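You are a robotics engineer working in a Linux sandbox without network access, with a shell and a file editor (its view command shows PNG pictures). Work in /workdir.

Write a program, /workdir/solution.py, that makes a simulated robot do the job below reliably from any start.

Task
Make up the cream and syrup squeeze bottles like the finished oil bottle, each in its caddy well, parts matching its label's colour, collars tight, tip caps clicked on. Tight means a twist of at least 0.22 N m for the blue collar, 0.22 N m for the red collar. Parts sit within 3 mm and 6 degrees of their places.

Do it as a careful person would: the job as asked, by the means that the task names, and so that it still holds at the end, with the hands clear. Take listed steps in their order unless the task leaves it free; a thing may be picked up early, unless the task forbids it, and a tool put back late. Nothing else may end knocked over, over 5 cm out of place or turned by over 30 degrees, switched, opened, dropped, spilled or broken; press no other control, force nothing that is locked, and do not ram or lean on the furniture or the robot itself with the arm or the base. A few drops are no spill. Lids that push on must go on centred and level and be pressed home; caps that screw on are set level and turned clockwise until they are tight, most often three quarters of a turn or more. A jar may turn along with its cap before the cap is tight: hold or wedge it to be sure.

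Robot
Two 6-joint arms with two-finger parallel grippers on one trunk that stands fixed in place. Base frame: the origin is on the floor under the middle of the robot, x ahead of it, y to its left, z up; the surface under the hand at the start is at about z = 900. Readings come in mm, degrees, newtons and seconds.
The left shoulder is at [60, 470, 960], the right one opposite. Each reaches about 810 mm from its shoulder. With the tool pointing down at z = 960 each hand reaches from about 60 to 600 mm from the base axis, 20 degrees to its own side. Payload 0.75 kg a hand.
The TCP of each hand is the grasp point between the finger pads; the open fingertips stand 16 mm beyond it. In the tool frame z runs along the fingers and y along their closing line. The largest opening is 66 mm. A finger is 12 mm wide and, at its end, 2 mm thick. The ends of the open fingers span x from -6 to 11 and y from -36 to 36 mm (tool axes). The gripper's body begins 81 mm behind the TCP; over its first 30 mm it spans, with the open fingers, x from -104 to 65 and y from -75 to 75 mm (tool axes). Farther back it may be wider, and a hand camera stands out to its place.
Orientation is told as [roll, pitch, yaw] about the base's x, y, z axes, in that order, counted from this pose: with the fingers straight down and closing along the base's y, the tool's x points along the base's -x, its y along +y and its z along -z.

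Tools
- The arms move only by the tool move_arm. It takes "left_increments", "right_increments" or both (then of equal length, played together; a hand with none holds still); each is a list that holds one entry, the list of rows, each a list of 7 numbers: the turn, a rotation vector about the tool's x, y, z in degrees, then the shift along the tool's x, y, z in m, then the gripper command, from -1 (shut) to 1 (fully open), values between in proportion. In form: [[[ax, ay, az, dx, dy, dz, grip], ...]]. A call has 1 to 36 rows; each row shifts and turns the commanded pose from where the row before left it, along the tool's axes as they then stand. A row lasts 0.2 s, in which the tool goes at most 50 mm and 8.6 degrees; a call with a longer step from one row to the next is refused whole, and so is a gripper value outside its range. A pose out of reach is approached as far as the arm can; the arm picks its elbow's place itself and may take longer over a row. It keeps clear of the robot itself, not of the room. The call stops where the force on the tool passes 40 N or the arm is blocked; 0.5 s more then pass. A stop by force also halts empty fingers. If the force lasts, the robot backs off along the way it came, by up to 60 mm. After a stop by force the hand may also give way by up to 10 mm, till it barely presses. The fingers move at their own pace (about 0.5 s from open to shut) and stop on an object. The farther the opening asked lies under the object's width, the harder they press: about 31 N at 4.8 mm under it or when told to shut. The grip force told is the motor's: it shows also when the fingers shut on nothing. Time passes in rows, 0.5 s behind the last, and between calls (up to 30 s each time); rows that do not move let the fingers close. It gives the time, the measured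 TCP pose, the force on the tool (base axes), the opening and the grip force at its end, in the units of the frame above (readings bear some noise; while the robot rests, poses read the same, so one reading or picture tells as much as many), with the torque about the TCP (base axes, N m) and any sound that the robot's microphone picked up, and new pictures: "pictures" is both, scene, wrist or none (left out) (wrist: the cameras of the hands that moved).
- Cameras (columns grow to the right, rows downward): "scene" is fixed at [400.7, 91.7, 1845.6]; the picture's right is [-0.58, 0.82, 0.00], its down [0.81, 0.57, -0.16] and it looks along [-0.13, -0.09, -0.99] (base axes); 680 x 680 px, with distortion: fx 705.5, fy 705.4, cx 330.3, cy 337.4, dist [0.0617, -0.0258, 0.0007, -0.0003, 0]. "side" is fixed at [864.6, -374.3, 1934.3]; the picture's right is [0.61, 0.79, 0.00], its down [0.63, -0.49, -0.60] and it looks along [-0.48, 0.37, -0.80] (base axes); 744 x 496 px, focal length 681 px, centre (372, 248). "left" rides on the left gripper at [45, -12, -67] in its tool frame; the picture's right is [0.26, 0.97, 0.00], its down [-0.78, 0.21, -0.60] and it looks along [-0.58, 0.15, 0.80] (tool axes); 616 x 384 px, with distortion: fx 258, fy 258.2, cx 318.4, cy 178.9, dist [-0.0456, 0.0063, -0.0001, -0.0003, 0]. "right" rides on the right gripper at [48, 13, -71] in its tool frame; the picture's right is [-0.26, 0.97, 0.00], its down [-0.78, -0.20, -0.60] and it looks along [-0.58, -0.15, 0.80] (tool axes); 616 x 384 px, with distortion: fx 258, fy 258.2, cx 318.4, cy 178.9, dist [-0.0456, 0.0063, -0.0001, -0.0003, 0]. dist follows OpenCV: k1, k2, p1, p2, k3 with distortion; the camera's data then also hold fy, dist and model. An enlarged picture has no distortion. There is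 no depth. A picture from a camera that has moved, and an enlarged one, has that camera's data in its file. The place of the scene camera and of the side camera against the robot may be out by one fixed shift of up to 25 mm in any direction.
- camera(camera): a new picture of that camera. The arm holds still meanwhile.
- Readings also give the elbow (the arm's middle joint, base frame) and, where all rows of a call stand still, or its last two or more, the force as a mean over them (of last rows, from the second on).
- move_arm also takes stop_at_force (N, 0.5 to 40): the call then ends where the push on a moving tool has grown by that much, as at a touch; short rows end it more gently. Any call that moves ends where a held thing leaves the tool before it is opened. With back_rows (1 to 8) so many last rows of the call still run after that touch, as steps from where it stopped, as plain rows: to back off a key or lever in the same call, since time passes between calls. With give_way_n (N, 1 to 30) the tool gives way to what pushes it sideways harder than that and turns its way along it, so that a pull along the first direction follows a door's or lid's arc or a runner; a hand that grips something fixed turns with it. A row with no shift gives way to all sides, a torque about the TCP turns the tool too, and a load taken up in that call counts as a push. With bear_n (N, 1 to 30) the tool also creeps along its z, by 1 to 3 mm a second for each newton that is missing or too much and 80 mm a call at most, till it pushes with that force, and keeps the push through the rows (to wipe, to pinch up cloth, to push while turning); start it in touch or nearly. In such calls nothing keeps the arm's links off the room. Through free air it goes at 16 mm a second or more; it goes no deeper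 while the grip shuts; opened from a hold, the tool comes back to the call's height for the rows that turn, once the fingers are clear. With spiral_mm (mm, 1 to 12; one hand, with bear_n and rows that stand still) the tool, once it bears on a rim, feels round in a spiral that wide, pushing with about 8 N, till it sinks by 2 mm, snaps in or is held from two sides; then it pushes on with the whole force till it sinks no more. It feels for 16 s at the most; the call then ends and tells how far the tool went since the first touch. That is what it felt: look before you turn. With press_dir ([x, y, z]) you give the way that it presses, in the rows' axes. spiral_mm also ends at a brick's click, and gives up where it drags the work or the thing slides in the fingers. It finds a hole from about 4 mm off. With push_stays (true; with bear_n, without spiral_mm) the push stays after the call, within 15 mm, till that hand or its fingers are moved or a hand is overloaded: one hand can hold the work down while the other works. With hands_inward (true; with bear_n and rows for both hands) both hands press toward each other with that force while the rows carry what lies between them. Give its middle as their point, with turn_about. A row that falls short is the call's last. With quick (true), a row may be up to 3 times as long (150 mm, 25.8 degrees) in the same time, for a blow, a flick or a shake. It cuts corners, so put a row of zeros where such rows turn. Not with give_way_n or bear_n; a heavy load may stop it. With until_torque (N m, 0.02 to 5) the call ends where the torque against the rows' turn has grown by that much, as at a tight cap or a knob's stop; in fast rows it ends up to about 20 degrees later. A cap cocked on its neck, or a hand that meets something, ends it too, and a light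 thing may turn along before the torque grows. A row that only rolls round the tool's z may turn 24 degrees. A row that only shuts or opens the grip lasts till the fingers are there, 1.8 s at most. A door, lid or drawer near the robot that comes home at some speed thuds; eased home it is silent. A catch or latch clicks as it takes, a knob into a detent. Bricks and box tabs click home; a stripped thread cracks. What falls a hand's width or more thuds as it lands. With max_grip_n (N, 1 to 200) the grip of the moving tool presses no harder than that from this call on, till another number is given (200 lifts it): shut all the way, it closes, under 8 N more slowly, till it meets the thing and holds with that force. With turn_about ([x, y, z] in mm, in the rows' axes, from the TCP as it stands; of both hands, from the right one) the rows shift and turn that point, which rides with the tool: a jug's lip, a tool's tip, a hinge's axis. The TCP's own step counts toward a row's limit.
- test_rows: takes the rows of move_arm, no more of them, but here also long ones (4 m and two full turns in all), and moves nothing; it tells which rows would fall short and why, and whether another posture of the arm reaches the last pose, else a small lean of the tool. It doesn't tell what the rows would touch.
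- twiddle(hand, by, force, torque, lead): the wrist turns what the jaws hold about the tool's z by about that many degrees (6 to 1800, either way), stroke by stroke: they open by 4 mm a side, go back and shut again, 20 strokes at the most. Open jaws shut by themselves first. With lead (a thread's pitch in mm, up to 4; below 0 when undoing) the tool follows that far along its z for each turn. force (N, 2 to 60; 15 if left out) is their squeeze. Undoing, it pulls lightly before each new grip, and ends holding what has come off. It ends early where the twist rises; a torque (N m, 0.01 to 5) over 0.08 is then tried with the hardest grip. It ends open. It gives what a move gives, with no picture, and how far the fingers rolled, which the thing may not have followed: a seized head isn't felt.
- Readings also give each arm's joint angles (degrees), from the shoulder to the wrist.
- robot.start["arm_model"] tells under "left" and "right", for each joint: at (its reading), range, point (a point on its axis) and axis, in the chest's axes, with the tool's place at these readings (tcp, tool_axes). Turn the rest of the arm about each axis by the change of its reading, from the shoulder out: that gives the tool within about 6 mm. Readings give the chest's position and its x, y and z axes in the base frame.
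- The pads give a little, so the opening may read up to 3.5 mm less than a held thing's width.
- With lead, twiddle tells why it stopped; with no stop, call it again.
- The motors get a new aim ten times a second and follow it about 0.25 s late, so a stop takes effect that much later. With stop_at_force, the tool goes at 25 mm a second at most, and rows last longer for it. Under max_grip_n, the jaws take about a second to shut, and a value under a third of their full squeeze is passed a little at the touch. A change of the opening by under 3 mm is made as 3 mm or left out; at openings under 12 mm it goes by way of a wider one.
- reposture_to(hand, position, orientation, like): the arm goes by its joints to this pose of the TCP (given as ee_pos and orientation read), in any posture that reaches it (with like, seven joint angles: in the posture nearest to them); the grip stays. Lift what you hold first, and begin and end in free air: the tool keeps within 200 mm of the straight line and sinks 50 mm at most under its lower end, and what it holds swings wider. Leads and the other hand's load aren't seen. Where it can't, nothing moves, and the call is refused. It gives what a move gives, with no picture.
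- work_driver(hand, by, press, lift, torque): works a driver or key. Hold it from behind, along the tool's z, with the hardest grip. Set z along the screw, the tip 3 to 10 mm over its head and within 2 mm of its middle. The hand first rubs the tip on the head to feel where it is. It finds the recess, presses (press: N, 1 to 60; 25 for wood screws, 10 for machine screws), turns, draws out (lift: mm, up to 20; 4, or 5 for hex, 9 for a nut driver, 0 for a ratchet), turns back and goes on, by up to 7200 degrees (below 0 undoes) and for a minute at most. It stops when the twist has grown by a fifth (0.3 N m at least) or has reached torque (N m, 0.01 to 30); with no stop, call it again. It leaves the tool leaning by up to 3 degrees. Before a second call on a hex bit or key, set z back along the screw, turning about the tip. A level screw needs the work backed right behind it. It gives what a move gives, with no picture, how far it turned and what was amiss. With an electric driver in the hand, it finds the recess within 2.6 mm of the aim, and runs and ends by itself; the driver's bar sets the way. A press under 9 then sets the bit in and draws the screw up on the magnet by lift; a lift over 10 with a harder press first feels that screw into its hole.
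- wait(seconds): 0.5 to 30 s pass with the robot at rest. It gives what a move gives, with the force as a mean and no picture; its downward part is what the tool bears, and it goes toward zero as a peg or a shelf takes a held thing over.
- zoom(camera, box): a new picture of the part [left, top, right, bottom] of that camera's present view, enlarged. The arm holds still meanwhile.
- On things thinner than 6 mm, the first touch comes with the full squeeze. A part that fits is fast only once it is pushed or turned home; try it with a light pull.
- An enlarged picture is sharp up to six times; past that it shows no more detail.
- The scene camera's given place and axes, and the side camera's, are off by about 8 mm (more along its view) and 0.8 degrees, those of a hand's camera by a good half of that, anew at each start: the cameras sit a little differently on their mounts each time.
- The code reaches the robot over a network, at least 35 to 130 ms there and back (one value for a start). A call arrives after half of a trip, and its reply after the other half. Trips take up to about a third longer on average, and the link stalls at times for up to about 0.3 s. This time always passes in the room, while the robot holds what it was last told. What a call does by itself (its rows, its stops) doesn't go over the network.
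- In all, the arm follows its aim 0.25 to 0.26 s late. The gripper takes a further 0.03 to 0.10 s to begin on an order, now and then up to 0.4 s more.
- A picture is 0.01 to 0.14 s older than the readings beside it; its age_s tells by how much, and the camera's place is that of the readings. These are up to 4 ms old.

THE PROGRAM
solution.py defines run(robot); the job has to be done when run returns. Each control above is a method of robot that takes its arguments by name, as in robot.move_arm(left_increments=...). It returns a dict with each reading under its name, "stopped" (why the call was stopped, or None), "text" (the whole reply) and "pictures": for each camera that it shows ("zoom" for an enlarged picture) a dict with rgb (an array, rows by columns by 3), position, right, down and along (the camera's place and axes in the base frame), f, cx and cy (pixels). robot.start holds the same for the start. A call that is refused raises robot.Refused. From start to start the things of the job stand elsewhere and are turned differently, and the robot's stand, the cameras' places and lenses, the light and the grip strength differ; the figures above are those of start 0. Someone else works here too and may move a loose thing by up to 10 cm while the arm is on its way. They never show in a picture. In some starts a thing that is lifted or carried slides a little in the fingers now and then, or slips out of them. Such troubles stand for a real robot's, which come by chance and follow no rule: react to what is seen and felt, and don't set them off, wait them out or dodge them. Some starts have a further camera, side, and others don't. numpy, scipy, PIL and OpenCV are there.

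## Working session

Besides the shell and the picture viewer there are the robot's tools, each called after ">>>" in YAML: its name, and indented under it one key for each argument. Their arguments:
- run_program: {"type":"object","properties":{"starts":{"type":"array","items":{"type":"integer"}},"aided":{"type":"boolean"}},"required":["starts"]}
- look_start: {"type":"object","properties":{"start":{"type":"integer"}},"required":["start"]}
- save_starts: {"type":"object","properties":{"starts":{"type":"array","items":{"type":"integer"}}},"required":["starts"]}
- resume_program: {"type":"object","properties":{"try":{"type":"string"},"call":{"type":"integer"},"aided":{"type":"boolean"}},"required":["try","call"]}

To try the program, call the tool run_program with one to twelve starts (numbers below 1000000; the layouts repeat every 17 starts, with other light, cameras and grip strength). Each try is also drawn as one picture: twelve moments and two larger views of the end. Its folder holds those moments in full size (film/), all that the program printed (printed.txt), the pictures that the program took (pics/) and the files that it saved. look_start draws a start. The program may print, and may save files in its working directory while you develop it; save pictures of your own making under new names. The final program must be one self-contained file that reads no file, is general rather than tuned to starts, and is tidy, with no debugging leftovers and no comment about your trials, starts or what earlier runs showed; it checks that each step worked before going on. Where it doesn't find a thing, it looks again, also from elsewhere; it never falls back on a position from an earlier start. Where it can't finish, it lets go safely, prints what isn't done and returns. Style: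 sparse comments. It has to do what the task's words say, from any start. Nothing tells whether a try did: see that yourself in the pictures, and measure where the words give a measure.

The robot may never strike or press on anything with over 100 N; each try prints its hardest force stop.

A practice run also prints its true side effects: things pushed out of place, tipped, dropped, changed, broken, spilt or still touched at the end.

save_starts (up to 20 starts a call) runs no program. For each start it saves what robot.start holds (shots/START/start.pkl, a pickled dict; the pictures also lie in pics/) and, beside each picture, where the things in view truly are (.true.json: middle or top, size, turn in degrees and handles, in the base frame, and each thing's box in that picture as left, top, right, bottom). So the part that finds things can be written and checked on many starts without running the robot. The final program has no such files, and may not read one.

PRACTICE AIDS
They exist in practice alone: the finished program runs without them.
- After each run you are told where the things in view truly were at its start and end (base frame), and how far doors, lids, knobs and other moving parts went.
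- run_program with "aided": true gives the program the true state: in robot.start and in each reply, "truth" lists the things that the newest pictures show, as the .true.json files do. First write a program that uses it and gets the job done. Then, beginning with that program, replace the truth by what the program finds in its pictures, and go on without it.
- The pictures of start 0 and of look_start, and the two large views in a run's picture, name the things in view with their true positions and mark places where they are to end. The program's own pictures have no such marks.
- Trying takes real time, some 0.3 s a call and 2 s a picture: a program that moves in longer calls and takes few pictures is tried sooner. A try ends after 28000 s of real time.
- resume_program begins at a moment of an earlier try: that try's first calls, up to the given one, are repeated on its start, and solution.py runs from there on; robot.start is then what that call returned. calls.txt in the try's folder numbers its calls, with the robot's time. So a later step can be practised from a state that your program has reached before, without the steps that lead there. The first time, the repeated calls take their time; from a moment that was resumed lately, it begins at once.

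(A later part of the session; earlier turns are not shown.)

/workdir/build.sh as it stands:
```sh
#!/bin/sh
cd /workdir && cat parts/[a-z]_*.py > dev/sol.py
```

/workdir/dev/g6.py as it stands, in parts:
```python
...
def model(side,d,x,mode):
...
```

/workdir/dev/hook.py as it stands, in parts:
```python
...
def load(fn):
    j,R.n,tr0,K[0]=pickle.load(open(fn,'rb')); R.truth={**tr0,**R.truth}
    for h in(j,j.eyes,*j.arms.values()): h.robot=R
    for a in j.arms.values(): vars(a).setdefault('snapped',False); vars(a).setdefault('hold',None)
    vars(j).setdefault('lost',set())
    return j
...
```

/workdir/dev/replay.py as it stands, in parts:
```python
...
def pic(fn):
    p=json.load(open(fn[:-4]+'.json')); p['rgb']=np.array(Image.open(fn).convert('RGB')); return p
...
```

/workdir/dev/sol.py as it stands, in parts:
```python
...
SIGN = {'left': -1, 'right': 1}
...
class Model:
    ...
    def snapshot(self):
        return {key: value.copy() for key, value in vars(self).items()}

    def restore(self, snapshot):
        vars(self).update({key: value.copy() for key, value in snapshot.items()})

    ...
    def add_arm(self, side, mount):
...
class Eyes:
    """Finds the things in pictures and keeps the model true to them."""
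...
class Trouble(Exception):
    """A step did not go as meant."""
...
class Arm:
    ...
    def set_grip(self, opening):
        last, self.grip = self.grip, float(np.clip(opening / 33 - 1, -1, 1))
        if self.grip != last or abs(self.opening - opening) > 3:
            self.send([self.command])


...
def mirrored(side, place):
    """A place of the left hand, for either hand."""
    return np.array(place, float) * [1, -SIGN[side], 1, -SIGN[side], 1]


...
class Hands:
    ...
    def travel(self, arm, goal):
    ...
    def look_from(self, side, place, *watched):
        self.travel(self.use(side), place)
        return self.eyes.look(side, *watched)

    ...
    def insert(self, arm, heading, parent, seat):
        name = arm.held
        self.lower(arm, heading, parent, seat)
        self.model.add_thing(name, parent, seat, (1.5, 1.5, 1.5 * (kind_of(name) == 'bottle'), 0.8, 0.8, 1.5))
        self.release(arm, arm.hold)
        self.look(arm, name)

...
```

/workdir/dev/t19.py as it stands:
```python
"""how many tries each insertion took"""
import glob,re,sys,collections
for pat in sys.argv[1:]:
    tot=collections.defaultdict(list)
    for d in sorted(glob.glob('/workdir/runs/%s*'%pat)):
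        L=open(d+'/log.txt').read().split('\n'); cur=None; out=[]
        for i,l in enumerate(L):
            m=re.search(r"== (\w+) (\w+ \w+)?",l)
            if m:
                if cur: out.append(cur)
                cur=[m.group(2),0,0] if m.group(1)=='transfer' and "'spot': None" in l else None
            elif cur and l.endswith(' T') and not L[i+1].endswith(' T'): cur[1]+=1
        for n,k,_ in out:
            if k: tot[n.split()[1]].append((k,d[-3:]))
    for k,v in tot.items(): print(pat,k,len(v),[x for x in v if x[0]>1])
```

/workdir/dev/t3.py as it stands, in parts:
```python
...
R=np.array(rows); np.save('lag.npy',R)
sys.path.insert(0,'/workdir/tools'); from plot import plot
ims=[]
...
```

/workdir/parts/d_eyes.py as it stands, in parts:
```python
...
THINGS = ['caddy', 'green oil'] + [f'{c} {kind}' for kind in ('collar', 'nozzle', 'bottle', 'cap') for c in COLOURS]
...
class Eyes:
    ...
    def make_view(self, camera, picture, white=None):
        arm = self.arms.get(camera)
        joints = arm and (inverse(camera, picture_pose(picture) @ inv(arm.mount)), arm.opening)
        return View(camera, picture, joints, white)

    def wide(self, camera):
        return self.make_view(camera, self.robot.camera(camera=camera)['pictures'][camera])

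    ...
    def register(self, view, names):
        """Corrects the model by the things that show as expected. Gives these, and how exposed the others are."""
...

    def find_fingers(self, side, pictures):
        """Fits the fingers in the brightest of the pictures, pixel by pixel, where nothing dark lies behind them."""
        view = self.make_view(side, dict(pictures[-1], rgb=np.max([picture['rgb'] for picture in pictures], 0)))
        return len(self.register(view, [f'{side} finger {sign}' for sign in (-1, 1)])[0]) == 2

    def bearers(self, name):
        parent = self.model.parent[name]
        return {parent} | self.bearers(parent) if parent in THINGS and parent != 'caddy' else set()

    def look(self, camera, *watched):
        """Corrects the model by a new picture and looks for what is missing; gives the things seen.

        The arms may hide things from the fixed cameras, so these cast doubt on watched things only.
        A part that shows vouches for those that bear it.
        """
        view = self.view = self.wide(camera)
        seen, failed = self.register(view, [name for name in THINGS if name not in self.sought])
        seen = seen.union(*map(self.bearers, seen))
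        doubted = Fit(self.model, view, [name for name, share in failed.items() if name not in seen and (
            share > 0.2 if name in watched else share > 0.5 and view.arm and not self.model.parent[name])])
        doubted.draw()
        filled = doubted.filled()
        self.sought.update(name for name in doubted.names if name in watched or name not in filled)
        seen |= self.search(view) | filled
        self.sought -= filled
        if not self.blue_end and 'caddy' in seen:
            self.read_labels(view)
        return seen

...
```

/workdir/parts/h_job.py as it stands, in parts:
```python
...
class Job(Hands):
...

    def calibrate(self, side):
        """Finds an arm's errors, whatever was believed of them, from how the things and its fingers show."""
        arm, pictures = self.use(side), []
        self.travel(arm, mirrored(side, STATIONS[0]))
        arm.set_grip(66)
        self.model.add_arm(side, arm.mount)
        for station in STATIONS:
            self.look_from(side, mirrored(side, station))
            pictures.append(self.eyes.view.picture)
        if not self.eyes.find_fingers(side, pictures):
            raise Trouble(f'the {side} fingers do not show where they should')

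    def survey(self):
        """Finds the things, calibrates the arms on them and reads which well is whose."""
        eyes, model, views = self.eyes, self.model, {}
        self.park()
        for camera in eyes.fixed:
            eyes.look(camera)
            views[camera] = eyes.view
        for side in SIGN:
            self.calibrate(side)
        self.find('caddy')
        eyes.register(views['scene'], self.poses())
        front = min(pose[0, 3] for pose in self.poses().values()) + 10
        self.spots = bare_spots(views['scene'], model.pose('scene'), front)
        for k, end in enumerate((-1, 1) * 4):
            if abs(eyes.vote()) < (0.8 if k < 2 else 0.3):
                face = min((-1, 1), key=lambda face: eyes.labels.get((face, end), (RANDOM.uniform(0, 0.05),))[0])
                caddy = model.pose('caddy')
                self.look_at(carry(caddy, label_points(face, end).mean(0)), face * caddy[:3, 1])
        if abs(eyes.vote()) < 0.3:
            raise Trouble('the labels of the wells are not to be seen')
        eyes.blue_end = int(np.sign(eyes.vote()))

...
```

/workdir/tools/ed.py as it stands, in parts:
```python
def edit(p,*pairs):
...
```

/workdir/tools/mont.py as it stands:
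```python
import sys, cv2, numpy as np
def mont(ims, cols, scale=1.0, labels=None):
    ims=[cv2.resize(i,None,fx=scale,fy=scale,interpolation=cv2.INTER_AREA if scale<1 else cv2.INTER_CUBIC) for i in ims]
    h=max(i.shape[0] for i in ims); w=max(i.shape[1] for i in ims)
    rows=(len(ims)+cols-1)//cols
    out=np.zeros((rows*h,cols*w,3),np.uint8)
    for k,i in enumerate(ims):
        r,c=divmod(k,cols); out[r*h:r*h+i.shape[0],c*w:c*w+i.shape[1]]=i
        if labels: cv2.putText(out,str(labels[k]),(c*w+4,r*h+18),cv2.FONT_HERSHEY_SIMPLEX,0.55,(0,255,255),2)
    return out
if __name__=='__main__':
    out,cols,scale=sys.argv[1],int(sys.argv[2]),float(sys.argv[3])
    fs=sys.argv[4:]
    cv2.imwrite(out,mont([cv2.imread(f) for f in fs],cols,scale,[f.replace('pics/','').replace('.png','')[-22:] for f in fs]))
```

```bash
cd /workdir; python3 - <<'E'
import sys; sys.path.insert(0,'/workdir/tools'); from ed import edit
edit('d_eyes.py',(('    def find_fingers(self, side, pictures):','    def bearers(self, name):'),'''    def known(self):
        return [name for name in THINGS if name not in self.sought]

    def find_fingers(self, side, views):
        """Fits the fingers in the brightest of the views, pixel by pixel, where nothing dark lies behind them."""
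        picture = dict(views[-1].picture, rgb=np.max([view.picture['rgb'] for view in views], 0))
        seen, _ = self.register(self.make_view(side, picture), [f'{side} finger {sign}' for sign in (-1, 1)])
        return len(seen) == 2

    def align(self, views):
        """Corrects the model by those views in which most things show; tells whether there were any."""
        used = []
        for view in views * 3:
            if view not in used:
                saved = self.model.snapshot()
                seen, failed = self.register(view, self.known())
                if len(seen) > len(failed) + 1:
                    used.append(view)
                else:
                    self.model.restore(saved)
        return bool(used)

'''),
("self.register(view, [name for name in THINGS if name not in self.sought])","self.register(view, self.known())"))
edit('h_job.py',(('    def calibrate(self, side):','    def survey(self):'),'''    def calibrate(self, side):
        """Finds an arm's errors, whatever was believed of them, from how its fingers and the things show."""
        arm, stations, views = self.use(side), mirrored(side, STATIONS), []
        self.travel(arm, stations[0])
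        arm.set_grip(66)
        self.model.add_arm(side, arm.mount)
        for station in stations:
            self.travel(arm, station)
            views.append(self.eyes.wide(side))
        if not (self.eyes.find_fingers(side, views) and self.eyes.align(views)):
            raise Trouble(f'the {side} camera does not show what it should')
        for station in stations[::-1]:
            self.look_from(side, station)

'''))
E
cat tools/ed.py; sed -n '/def known/,/def bearers/p' parts/d_eyes.py; sed -n '/def calibrate/,/def survey/p' parts/h_job.py
```

```text
def edit(p,*pairs):
    p='/workdir/parts/'+p if '/' not in p else p
    s=open(p).read()
    for a,b in pairs:
        if isinstance(a,tuple):
            assert s.count(a[0])==1,(p,a[0],s.count(a[0])); i=s.index(a[0]); j=s.index(a[1],i+1) if a[1] else len(s); s=s[:i]+b+s[j:]
        else:
            assert s.count(a)==1,(p,a,s.count(a)); s=s.replace(a,b)
    open(p,'w').write(s)
    def known(self):
        return [name for name in THINGS if name not in self.sought]

    def find_fingers(self, side, views):
        """Fits the fingers in the brightest of the views, pixel by pixel, where nothing dark lies behind them."""
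        picture = dict(views[-1].picture, rgb=np.max([view.picture['rgb'] for view in views], 0))
        seen, _ = self.register(self.make_view(side, picture), [f'{side} finger {sign}' for sign in (-1, 1)])
        return len(seen) == 2

    def align(self, views):
        """Corrects the model by those views in which most things show; tells whether there were any."""
        used = []
        for view in views * 3:
            if view not in used:
                saved = self.model.snapshot()
                seen, failed = self.register(view, self.known())
                if len(seen) > len(failed) + 1:
                    used.append(view)
                else:
                    self.model.restore(saved)
        return bool(used)

    def bearers(self, name):
    def calibrate(self, side):
        """Finds an arm's errors, whatever was believed of them, from how its fingers and the things show."""
        arm, stations, views = self.use(side), mirrored(side, STATIONS), []
        self.travel(arm, stations[0])
        arm.set_grip(66)
        self.model.add_arm(side, arm.mount)
        for station in stations:
            self.travel(arm, station)
            views.append(self.eyes.wide(side))
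        if not (self.eyes.find_fingers(side, views) and self.eyes.align(views)):
            raise Trouble(f'the {side} camera does not show what it should')
        for station in stations[::-1]:
            self.look_from(side, station)

    def survey(self):
```

```bash
cd /workdir; ./build.sh; cat > dev/t27.py <<'E'
from replay import *
reg=Eyes.register; LOG=[]
def reg2(e,view,names):
    s,f=reg(e,view,names); LOG.append('%d/%d'%(len(s),len(f))); return s,f
Eyes.register=reg2
def par(m,s): return np.r_[[np.degrees(m.x[m.slot['%s %d'%(s,k)]][a]) for k,a in enumerate((2,1,1,2,1,2))][3:],m.x[m.slot[s]][3:]]
for d in sys.argv[1:]:
    j=pickle.load(open(d+'/pre_cal.pkl','rb'))
    last=max(glob.glob(d+'/ck_*.pkl'),key=lambda f:int(f.split('_')[-1][:-4])); jl=pickle.load(open(last,'rb'))[0]
    for side in SIGN:
        fs=sorted((f for f in glob.glob(d+'/pics/*_%s.png'%side) if '/000_' not in f),key=lambda f:int(f.split('/')[-1].split('_')[0]))[:3]
        arm=j.arms[side]; arm.opening=65.9; j.model.add_arm(side,arm.mount)
        views=[j.eyes.make_view(side,pic(f)) for f in fs]; LOG.clear(); t=time.process_time()
        a=j.eyes.find_fingers(side,views); b=j.eyes.align(views)
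        print(d[-12:],side[0],a,b,LOG,(par(j.model,side)-par(jl.model,side)).round(1),'%.0fs'%(time.process_time()-t),flush=True)
E
cd dev; (python3 t27.py ../runs/025_start* > a.out 2>&1 & python3 t27.py ../runs/023_start* > b.out 2>&1; wait); cat a.out b.out
```

```text
025_start226 l True True ['2/0', '10/0', '9/0', '8/0'] [ 0.   0.   0.  -0.1 -0.1 -0.1] 4s
025_start226 r True True ['2/0', '8/0', '3/0', '7/2'] [-0.   5.9  0.7  0.6  0.2 -0.2] 4s
025_start231 l True True ['2/0', '9/0', '6/0', '7/1'] [-0.   0.1  0.3 -0.1 -0.1  0.2] 4s
025_start231 r True True ['2/0', '8/0', '5/0', '7/0'] [ 0.2  0.1  0.1  0.1 -0.1  0.2] 3s
025_start307 l True True ['2/0', '7/0', '4/1', '5/1'] [ 0.1  0.1  0.7 -0.3  0.   0.1] 4s
025_start307 r True True ['2/0', '0/7', '0/7', '6/0', '6/0', '2/1', '2/1'] [ 0.1 -0.1 -0.1 -0.2  0.1 -0. ] 8s
025_start312 l True True ['2/0', '8/0', '9/0', '10/0'] [-0.  -0.   0.  -0.1  0.1  0.1] 4s
025_start312 r True True ['2/0', '9/0', '6/0', '8/0'] [ 0.   0.1 -0.2 -0.1 -0.   0.1] 4s
025_start313 l True True ['2/0', '9/0', '4/0', '8/0'] [-0.   0.   0.1 -0.1 -0.1  0.1] 4s
025_start313 r True True ['2/0', '10/0', '8/0', '8/0'] [ 0.  -0.1 -0.1  0.2 -0.1  0.2] 4s
025_start314 l True True ['2/0', '9/0', '8/0', '9/0'] [-0.   0.2  0.1 -0.2 -0.1  0. ] 4s
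025_start314 r True True ['2/0', '8/0', '6/0', '9/0'] [-0.  -0.1 -0.3  0.1  0.2  0.1] 4s
025_start315 l True True ['2/0', '8/0', '9/0', '7/1'] [-0.1 -0.1  0.2 -0.2  0.1  0.1] 4s
025_start315 r True True ['2/0', '5/0', '5/0', '8/0'] [ 0.1 -0.  -0.2 -0.2 -0.  -0.2] 3s
025_start316 l True True ['2/0', '10/0', '7/0', '9/0'] [-0.  -0.   0.1 -0.2 -0.1  0.3] 4s
025_start316 r True True ['2/0', '6/0', '6/0', '8/0'] [ 0.2  0.1 -0.1  0.  -0.1  0.1] 4s
025_start317 l True True ['2/0', '7/0', '5/0', '10/0'] [ 0.  -0.1 -0.  -0.  -0.1  0.4] 4s
025_start317 r True True ['2/0', '7/0', '9/0', '9/0'] [-0.  -0.  -0.1  0.3  0.   0.4] 4s
025_start318 l True True ['2/0', '9/0', '6/0', '7/0'] [-0.1  0.1 -0.1 -0.1  0.1  0. ] 4s
025_start318 r True True ['2/0', '8/0', '4/0', '7/1'] [ 0.1  0.   0.1 -0.2  0.1 -0.3] 4s
025_start324 l True True ['2/0', '9/0', '7/0', '6/0'] [ 0.  -0.   0.1 -0.2 -0.1  0.1] 4s
025_start324 r True True ['2/0', '5/4', '3/0', '10/0', '8/0'] [ 0.   0.  -0.1  0.2 -0.1 -0. ] 6s
025_start327 l True True ['2/0', '9/0', '8/0', '7/1'] [-0.1 -0.2 -0.1 -0.2 -0.1  0.3] 4s
025_start327 r True True ['2/0', '8/0', '4/0', '8/0'] [ 0.   0.1 -0.1  0.1 -0.   0. ] 3s
023_start300 l True True ['2/0', '8/0', '6/0', '10/0'] [0.1 0.1 0.2 0.  0.1 0.1] 4s
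023_start300 r True True ['2/0', '7/0', '9/0', '9/0'] [0.  0.  0.  0.1 0.1 0.2] 4s
023_start301 l True True ['2/0', '9/0', '7/0', '9/0'] [-0.1 -0.   0.  -0.1 -0.  -0. ] 4s
023_start301 r True True ['2/0', '9/0', '8/0', '8/1'] [ 0.  -0.1 -0.   0.2  0.2  0.4] 5s
023_start302 l True True ['2/0', '10/0', '6/0', '8/0'] [-0.  -0.1  0.1 -0.2  0.  -0. ] 4s
023_start302 r True True ['2/0', '9/0', '6/0', '10/0'] [ 0.  -0.   0.1 -0.   0.  -0.1] 4s
023_start303 l True True ['2/0', '8/0', '5/0', '8/0'] [-0.   0.1  0.1 -0.  -0.   0.3] 4s
023_start303 r True True ['2/0', '9/1', '6/0', '7/0'] [ 0.  -0.1  0.1 -0.5  0.1  0.1] 5s
023_start304 l True True ['2/0', '9/0', '6/0', '8/1'] [-0.  -0.1 -0.2 -0.1 -0.   0.1] 5s
023_start304 r True True ['2/0', '7/0', '7/0', '8/0'] [ 0.   0.   0.  -0.2  0.1 -0. ] 4s
023_start305 l True True ['2/0', '7/1', '6/0', '8/0'] [ 0.   0.1  0.  -0.1 -0.1  0.2] 5s
023_start305 r True True ['2/0', '6/1', '4/0', '8/0'] [-0.1 -0.1 -0.2  0.  -0.1  0.2] 5s
023_start306 l True True ['2/0', '9/0', '7/0', '7/0'] [ 0.  -0.1  0.2 -0.3 -0.1  0.2] 4s
023_start306 r True True ['2/0', '8/0', '4/0', '8/0'] [ 0.  -0.   0.1 -0.1 -0.   0.2] 4s
023_start307 l True True ['2/0', '8/0', '5/1', '5/1'] [-0.   0.1  0.2  0.2  0.   0.1] 4s
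023_start307 r True True ['2/0', '0/7', '0/7', '6/1', '6/0', '2/1', '2/1'] [ 0.  -0.1 -0.   0.   0.1 -0. ] 11s
023_start308 l True True ['2/0', '7/0', '6/0', '6/0'] [-0.1  0.   0.1 -0.3 -0.  -0. ] 3s
023_start308 r True True ['2/0', '7/0', '3/0', '6/0'] [-0.1 -0.1 -0.1 -0.  -0.1  0.1] 3s
023_start309 l True True ['2/0', '8/0', '5/0', '8/0'] [-0.   0.1 -0.   0.2  0.1  0.1] 4s
023_start309 r True True ['2/0', '10/0', '8/0', '7/0'] [ 0.   0.1  0.  -0.1 -0.3  0.1] 4s
023_start310 l True True ['2/0', '10/0', '9/0', '9/0'] [-0.  -0.  -0.2 -0.1 -0.   0.1] 4s
023_start310 r True True ['2/0', '7/0', '4/0', '9/0'] [ 0.  -0.1 -0.   0.2 -0.   0. ] 4s
023_start311 l True True ['2/0', '10/0', '10/0', '8/0'] [ 0.   0.1 -0.  -0.4 -0.2  0.2] 4s
023_start311 r True True ['2/0', '7/0', '4/0', '10/0'] [-0.  -0.  -0.  -0.  -0.   0.3] 4s
```

```bash
cd /workdir; for d in runs/02[1-5]_*; do grep -B12 "TROUBLE the .* does not show" $d/log.txt | grep -E "FAILED|TROUBLE|retrace" | cut -c1-190 | sed "s/^/$(basename $d | cut -c1-3,10-) /"; done | head -120
```

```text
023305 [327 568s]   pic85 left ccad:0.84/0.4 rcol:0.95/0.7 rnoz:0.89/0.7 rbot:0.83/0.8 bcap:1.00/0.3 S4 FAILED {'blue nozzle': 0.74}
023305 [327 568s]   pic86 retrace left blue nozzle False 0.02
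023305 [329 568s] TROUBLE the blue nozzle does not show where it should
025312 [324 539s]   pic83 left ccad:1.00/0.3 rcol:0.97/0.4 bcap:0.78/0.7 S2 FAILED {'blue collar': 0.13, 'red nozzle': 0.7, 'blue bottle': 0.15, 'red bottle': 0.22}
025312 [324 539s]   pic84 retrace left red nozzle True 0.88
025312 [324 539s]   pic85 retrace left red bottle False 0.10
025312 [327 539s]   pic88 scene goil:0.89/0.1 bcap:0.86/1.0 S20 FAILED {'blue collar': 0.78, 'blue nozzle': 0.13, 'red nozzle': 0.72, 'blue bottle': 0.26, 'red collar': 1.0, 'red cap': 1.0, 'caddy'
025312 [330 539s]   pic91 side ccad:0.93/0.1 goil:0.94/0.1 bcol:0.94/0.3 rcol:0.99/0.1 rnoz:0.63/1.8 bbot:0.92/0.1 bcap:0.92/0.3 rcap:1.00/0.1 S21 FAILED {'blue nozzle': 0.09}
025312 [330 539s] TROUBLE the red bottle does not show where it should
025312 [344 582s]   pic99 retrace left red bottle False 0.00
025312 [346 582s]   pic101 scene ccad:0.85/0.1 goil:0.90/0.1 bcol:0.96/0.1 rcol:1.00/0.1 bnoz:0.82/0.1 bbot:0.91/0.1 bcap:0.98/0.0 rcap:1.00/0.1 S2 FAILED {'red nozzle': 0.71}
025312 [349 582s]   pic104 side ccad:0.92/0.1 goil:0.96/0.1 bcol:0.94/0.1 rcol:0.99/0.1 rnoz:0.90/0.2 bbot:0.90/0.1 bcap:0.96/0.1 rcap:1.00/0.1 S1 FAILED {'blue nozzle': 0.09}
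025312 [349 582s] TROUBLE the red bottle does not show where it should
```

```bash
cd /workdir; sed -n '/^\[31[0-9] /,/^\[375 /p' runs/025_start312/log.txt | cut -c1-200; python3 tools/mont.py view/m.png 2 1.2 runs/025_start312/dbg/082.jpg runs/025_start312/dbg/083.jpg runs/025_start312/dbg/085.jpg runs/025_start312/dbg/099.jpg
```

```text
[310 514s]     l 38 [ 423.6  -33.5 1008.7  -54.2   49. ] miss [ 0.09  1.75 -5.21] turn 0.6 F [-0.5  1.4  3.2] Tz 0.00 w38.1 -+++-- 
[311 514s]   pic79 left rcol:1.00/0.5 rnoz:0.89/0.6 S1 
[312 517s]     l 8 [456.8 -79.4 959.5 -54.2  49. ] miss [ 1.15 -0.03  1.23] turn 0.3 F [-8.6 11.6 -0.5] Tz 0.01 w38.1 -+-++- 
[313 517s]   pic80 left rcol:0.98/0.4 rnoz:0.95/0.5 S1 
[313 517s]     red nozzle in None local [ 480.66 -112.42  900.  ] lean 0.0 | at [ 480.66 -112.42  900.  ] lean 0.0 | true [481.0, -111.0] z900.0 yaw 49 tilt 0
[314 519s]     l 3 [467.8 -94.6 943.1 -54.2  49. ] miss [ 0.25 -0.66 -0.76] turn 0.2 F [-9.9 12.3 -1.2] Tz -0.02 w38.1 -+--++ 
[315 520s]     l 2 [ 473.1 -101.9  935.3  -54.2   49. ] miss [-0.09 -0.09  1.39] turn 0.3 F [-9.  12.3 -1.2] Tz -0.03 w38.1 -+-++- 
[316 521s]     l 1 [ 476.6 -106.8  930.   -54.2   49. ] miss [-0.12  0.03 -0.28] turn 0.2 F [-4.9  6.4  0.7] Tz -0.05 w38.1 -+-++- 
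[318 524s]     l 5 [ 476.6 -106.8  955.   -54.2   49. ] miss [0.32 0.38 1.48] turn 0.4 F [ 1.  -2.4 -4.9] Tz 0.02 w14.4 ----++ 
[319 524s]   pic81 left rcol:1.00/0.4 rnoz:0.85/1.1 S2 
[319 524s]     red nozzle in left tool local [20.36  0.03 24.38] lean 130.6 | at [ 479.89 -111.63  922.69] lean 0.4 | true [481.0, -111.0] z923.0 yaw 49 tilt 0
[321 534s]     l 39 [ 355.8  160.7 1083.3  -31.9   49.1] miss [-0.85  0.12 -1.07] turn 0.5 F [-1.1 -0.9  5.3] Tz 0.13 w14.4 -++--+ 
[322 534s]   pic82 left ccad:0.93/0.9 goil:0.90/0.8 rcol:0.96/0.9 rnoz:0.88/0.2 rbot:0.83/1.0 S6 
[322 534s]     red nozzle in left tool local [20.52  0.05 24.29] lean 130.7 | at [ 361.32  158.05 1052.71] lean 0.6 | true [363.0, 159.0] z1053.0 yaw 71 tilt 1
[323 539s]     l 12 [ 426.5  116.1 1078.6  -31.9   48.9] miss [1.07 2.26 0.43] turn 0.3 F [-0.1 -0.7  4.2] Tz 0.11 w14.4 -++--+ 
[324 539s]   pic83 left ccad:1.00/0.3 rcol:0.97/0.4 bcap:0.78/0.7 S2 FAILED {'blue collar': 0.13, 'red nozzle': 0.7, 'blue bottle': 0.15, 'red bottle': 0.22}
[324 539s]   pic84 retrace left red nozzle True 0.88
[324 539s]   pic85 retrace left red bottle False 0.10
[325 539s]   pic86 confirm left red bottle [741.46  78.51 900.  ] False 0.37
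[326 539s]   pic87 confirm left red bottle [763.35  96.54 923.57] False 0.27
[327 539s]   pic88 scene goil:0.89/0.1 bcap:0.86/1.0 S20 FAILED {'blue collar': 0.78, 'blue nozzle': 0.13, 'red nozzle': 0.72, 'blue bottle': 0.26, 'red collar': 1.0, 'red cap': 1.0, 'caddy': 0.69}
[328 539s]   pic89 confirm scene red bottle [712.9  120.57 923.57] False 0.10
[329 539s]   pic90 confirm scene red bottle [714.59  63.03 900.  ] False 0.17
[330 539s]   pic91 side ccad:0.93/0.1 goil:0.94/0.1 bcol:0.94/0.3 rcol:0.99/0.1 rnoz:0.63/1.8 bbot:0.92/0.1 bcap:0.92/0.3 rcap:1.00/0.1 S21 FAILED {'blue nozzle': 0.09}
[330 539s] TROUBLE the red bottle does not show where it should
[330 539s]     red nozzle in left tool local [20.18  0.15 25.15] lean 130.9 | at [ 431.61  111.07 1046.66] lean 0.3 | true [431.0, 112.0] z1044.0 yaw 71 tilt 1
[332 558s]   pic92 scene goil:0.88/0.1 bcap:0.88/0.1 S2 FAILED {'blue collar': 0.78, 'red nozzle': 0.74, 'blue nozzle': 0.12, 'blue bottle': 0.25, 'red cap': 1.0, 'caddy': 0.7, 'red collar': 1.0}
[333 558s]   pic93 confirm scene red bottle [762.39  98.46 923.57] False 0.18
[334 558s]   pic94 confirm scene red bottle [712.76  63.66 900.  ] False 0.20
[335 558s]   pic95 side ccad:0.94/0.1 goil:0.94/0.1 bcol:0.96/0.1 rcol:0.99/0.1 bbot:0.92/0.1 bcap:0.94/0.2 rcap:1.00/0.1 S2 FAILED {'blue nozzle': 0.09, 'red nozzle': 0.73}
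[336 573s]     l 17 [341.9  53.9 961.7 -31.6  49.1] miss [-1.53  0.01 -0.13] turn 0.8 F [1.1 0.  3.5] Tz 0.20 w14.4 +++--+ 
[337 573s]   pic96 left ccad:0.92/0.8 rnoz:0.82/0.6 S3 
[337 573s]   pic97 retrace left red bottle False 0.94
[338 576s]     l 5 [342.4  53.7 945.5 -31.6  49.3] miss [-0.02 -0.39 -0.4 ] turn 0.2 F [-0.4 -1.4  4.5] Tz 0.19 w14.4 +++--+ 
[339 577s]     l 2 [342.4  53.7 937.5 -31.6  49.3] miss [ 0.07  0.   -0.76] turn 0.4 F [-0.1 -1.1  4.3] Tz 0.21 w14.4 -++--+ 
[340 579s]     l 3 [342.4  53.7 928.5 -31.6  49.3] miss [-0.98  0.29 -2.46] turn 0.3 F [ 0.3 -0.1  6.2] Tz 0.23 w14.4 +++--+ T
[342 581s]     l 2 [336.   57.7 937.  -31.6  49.3] miss [-0.8  -0.52  3.64] turn 0.6 F [ 5.4 -8.4 -4.9] Tz -0.16 w37.7 +-+++- 
[343 582s]     l 4 [313.4  71.6 962.9 -31.6  49.3] miss [-0.62  0.07  0.94] turn 0.3 F [ 4.4 -8.9 -3.2] Tz -0.21 w37.7 +-+++- 
[344 582s]   pic98 left ccad:0.73/0.2 bcol:0.91/0.2 rcol:0.97/0.3 bnoz:1.00/0.2 rnoz:0.93/1.5 bbot:1.00/0.2 bcap:1.00/0.4 S2 
[344 582s]   pic99 retrace left red bottle False 0.00
[345 582s]   pic100 confirm left red bottle [437.8   42.61 923.57] False 0.23
[346 582s]   pic101 scene ccad:0.85/0.1 goil:0.90/0.1 bcol:0.96/0.1 rcol:1.00/0.1 bnoz:0.82/0.1 bbot:0.91/0.1 bcap:0.98/0.0 rcap:1.00/0.1 S2 FAILED {'red nozzle': 0.71}
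[347 582s]   pic102 confirm scene red bottle [711.64  74.98 923.57] False 0.07
[348 582s]   pic103 confirm scene red bottle [709.83  68.03 900.  ] False 0.22
[349 582s]   pic104 side ccad:0.92/0.1 goil:0.96/0.1 bcol:0.94/0.1 rcol:0.99/0.1 rnoz:0.90/0.2 bbot:0.90/0.1 bcap:0.96/0.1 rcap:1.00/0.1 S1 FAILED {'blue nozzle': 0.09}
[349 582s] TROUBLE the red bottle does not show where it should
[349 582s]     red nozzle in None local [347.33  50.5  900.  ] lean 0.0 | at [347.33  50.5  900.  ] lean 0.0 | true [349.0, 51.0] z900.0 yaw 71 tilt 0
[350 602s]     l 29 [ 230.  450. 1160.    0.   10.] miss [2.99 3.45 3.27] turn 1.6 F [-4.2 -0.6 -6.2] Tz 0.04 w37.7 -+-++- 
[351 602s]   pic105 scene ccad:0.89/0.1 goil:0.79/0.0 bcol:0.97/0.1 rcol:1.00/0.0 bnoz:0.95/0.1 rnoz:0.91/0.2 bbot:0.91/0.0 bcap:0.98/0.1 rcap:1.00/0.0 S2 
[352 602s]   pic106 confirm scene red bottle [711.65  74.98 923.57] False 0.10
[353 602s]   pic107 confirm scene red bottle [709.81  68.04 900.  ] False 0.14
[354 602s]   pic108 scene ccad:0.91/0.0 goil:0.79/0.0 bcol:0.96/0.0 rcol:1.00/0.0 bnoz:0.95/0.0 rnoz:0.92/0.1 bbot:0.91/0.0 bcap:0.98/0.0 rcap:1.00/0.0 S1 
[355 602s]   pic109 confirm scene red bottle [711.65  74.97 923.57] False 0.11
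[356 602s]   pic110 confirm scene red bottle [712.67  62.65 900.  ] False 0.16
[357 602s]   pic111 side ccad:0.88/0.1 goil:0.94/0.0 bcol:0.92/0.1 rcol:1.00/0.1 rnoz:0.96/0.1 bbot:0.89/0.1 bcap:0.94/0.1 rcap:1.00/0.0 S1 FAILED {'blue nozzle': 0.09}
[358 623s]     l 29 [ 377.8   96.5 1099.7  -18.8   22.3] miss [ 1.24 -1.49  1.14] turn 0.5 F [-6.7  9.2 -4.9] Tz -0.01 w37.7 ++--+- 
[359 623s]   pic112 left ccad:0.96/0.3 goil:0.90/0.2 bcol:0.83/0.4 rcol:1.00/0.6 bnoz:0.93/0.4 bbot:0.83/0.4 bcap:0.97/0.4 S3 
[359 623s]   pic113 retrace left red bottle True 0.79
[359 623s] == transfer red nozzle {'cost': 8.2, 'side': 'left', 'grip': 22, 'tilt': 28.0, 'take': -43.6, 'put': -44.0, 'spot': None} (checkpoint 359) real 1093s cpu 164s pics 112
[360 628s]     l 8 [ 303.9   91.8 1037.9  -43.6   28. ] miss [-2.59  0.36 -5.5 ] turn 0.8 F [ 5.  -9.2  2. ] Tz 0.06 w37.7 +-++-- 
[361 628s]   pic114 left ccad:0.94/0.5 rcol:0.99/0.5 rnoz:0.91/0.4 rbot:0.92/0.7 rcap:0.95/0.5 S4 
[362 631s]     l 6 [329.3  67.6 971.7 -43.6  28. ] miss [ 0.28  2.92 -2.15] turn 0.7 F [-1.5  1.2  2.8] Tz 0.06 w37.7 -+---+ 
[363 631s]   pic115 left ccad:1.00/0.5 rcol:0.91/0.6 rnoz:0.90/0.4 rbot:0.88/0.4 S3 
[363 631s]     red nozzle in None local [347.23  50.51 900.  ] lean 0.0 | at [347.23  50.51 900.  ] lean 0.0 | true [349.0, 51.0] z900.0 yaw 71 tilt 0
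[364 633s]     l 3 [337.8  59.5 949.6 -43.6  28. ] miss [0.15 0.29 2.3 ] turn 0.2 F [-2.3  2.1  2.3] Tz 0.05 w37.7 -+---+ 
[365 634s]     l 2 [341.9  55.6 939.  -43.6  28. ] miss [ 2.24 -0.51  2.45] turn 0.5 F [-5.8  7.8  0.3] Tz 0.02 w37.7 -+---+ 
[366 635s]     l 1 [344.6  53.  932.  -43.6  28. ] miss [1.05 0.03 0.55] turn 0.3 F [-5.   7.3  0.6] Tz 0.05 w37.7 -+---+ 
[368 638s]     l 5 [344.6  53.  957.  -43.6  28. ] miss [-0.74  0.52  1.33] turn 0.1 F [ 0.6 -2.  -5.8] Tz -0.05 w14.4 ---++- 
[369 638s]   pic116 left ccad:0.91/0.4 rcol:0.82/0.4 rnoz:0.94/0.7 rbot:0.93/0.5 S3 
[369 638s]     red nozzle in left tool local [11.94  0.05 29.07] lean 152.3 | at [348.31  50.1  924.85] lean 0.4 | true [350.0, 50.0] z924.0 yaw 71 tilt 0
[370 643s]     l 12 [ 390.4  151.  1083.9  -44.    27.6] miss [-0.24 -0.07 -1.39] turn 0.5 F [ 1.4 -2.  -2.7] Tz -0.01 w14.4 ---++- 
[371 643s]   pic117 left ccad:0.90/0.5 goil:0.97/0.3 bcol:0.75/0.3 rcol:1.00/0.7 bnoz:0.71/0.3 rnoz:0.91/0.1 bbot:0.91/0.5 rbot:0.75/0.4 bcap:0.87/0.3 S7 
[371 643s]     red nozzle in left tool local [11.86  0.01 29.05] lean 152.6 | at [ 393.38  148.92 1054.15] lean 0.4 | true [394.0, 149.0] z1054.0 yaw 70 tilt 0
[372 648s]     l 9 [ 427.6  115.5 1078.7  -44.    27.1] miss [ 0.13 -0.89 -0.3 ] turn 0.3 F [1.  0.2 4.4] Tz -0.06 w14.4 +++--+ 
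[373 648s]   pic118 left ccad:0.93/0.4 bcol:0.88/0.3 rcol:1.00/0.5 rnoz:0.95/0.1 bbot:0.73/0.4 rbot:0.89/0.5 bcap:0.89/0.3 S6 
[373 648s]     red nozzle in left tool local [11.87  0.04 29.11] lean 152.6 | at [ 429.84  114.02 1047.98] lean 0.5 | true [431.0, 114.0] z1047.0 yaw 71 tilt 1
[374 650s]     l 1 [ 427.8  115.7 1072.7  -44.    27.1] miss [-0.15 -0.07 -0.45] turn 0.3 F [ 0.9 -1.5  3.1] Tz -0.05 w14.4 +++--- 
[375 650s]   pic119 left ccad:1.00/0.1 bcol:1.00/0.2 rcol:0.95/0.2 rnoz:0.95/0.1 bbot:0.95/0.2 rbot:0.83/0.2 bcap:0.97/0.2 S4 
```

View /workdir/view/m.png

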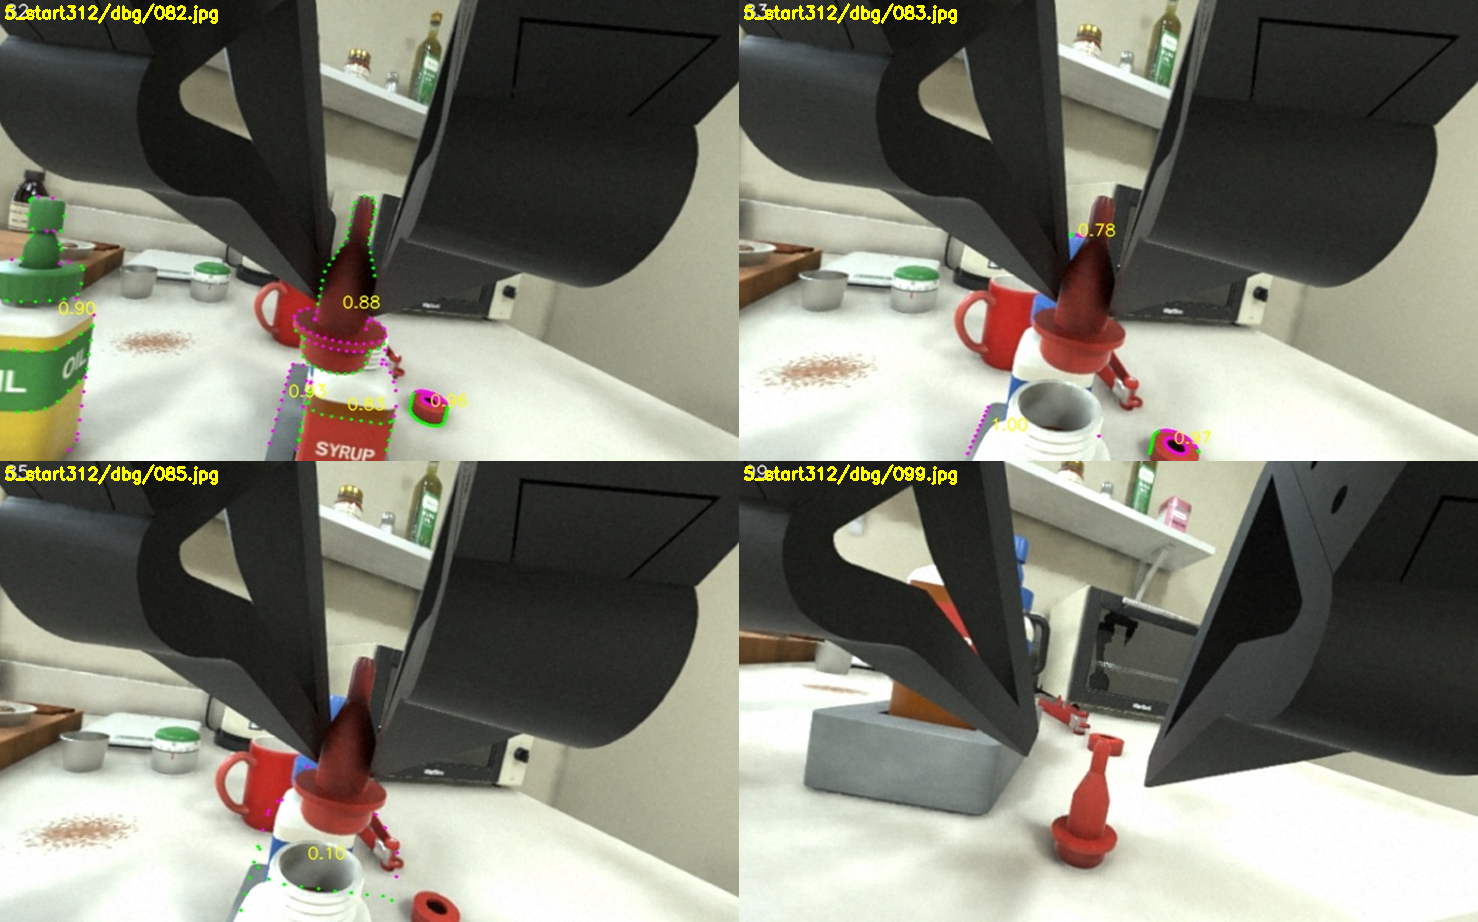

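```bash
cd /workdir; python3 dev/t19.py 025 2>&1 | head -30; grep -n "== transfer.*bottle" runs/025_start327/log.txt | cut -c1-150
```

```text
025 bottle 25 [(2, '317'), (4, '327')]
025 nozzle 25 []
025 collar 24 []
025 cap 24 []
35:[31 75s] == transfer blue bottle {'cost': 1.4, 'side': 'left', 'grip': 78.5, 'tilt': 35.0, 'take': 15.7, 'put': -76.1, 'spot': None} (checkpoint 31
279:[257 428s] == transfer red bottle {'cost': 6.2, 'side': 'left', 'grip': 78.5, 'tilt': 49.0, 'take': -21.1, 'put': -76.1, 'spot': None} (checkpoint
343:[310 513s] == transfer red bottle {'cost': 0.6, 'side': 'left', 'grip': 78.5, 'tilt': 35.0, 'take': -45.8, 'put': -76.2, 'spot': None} (checkpoint
```

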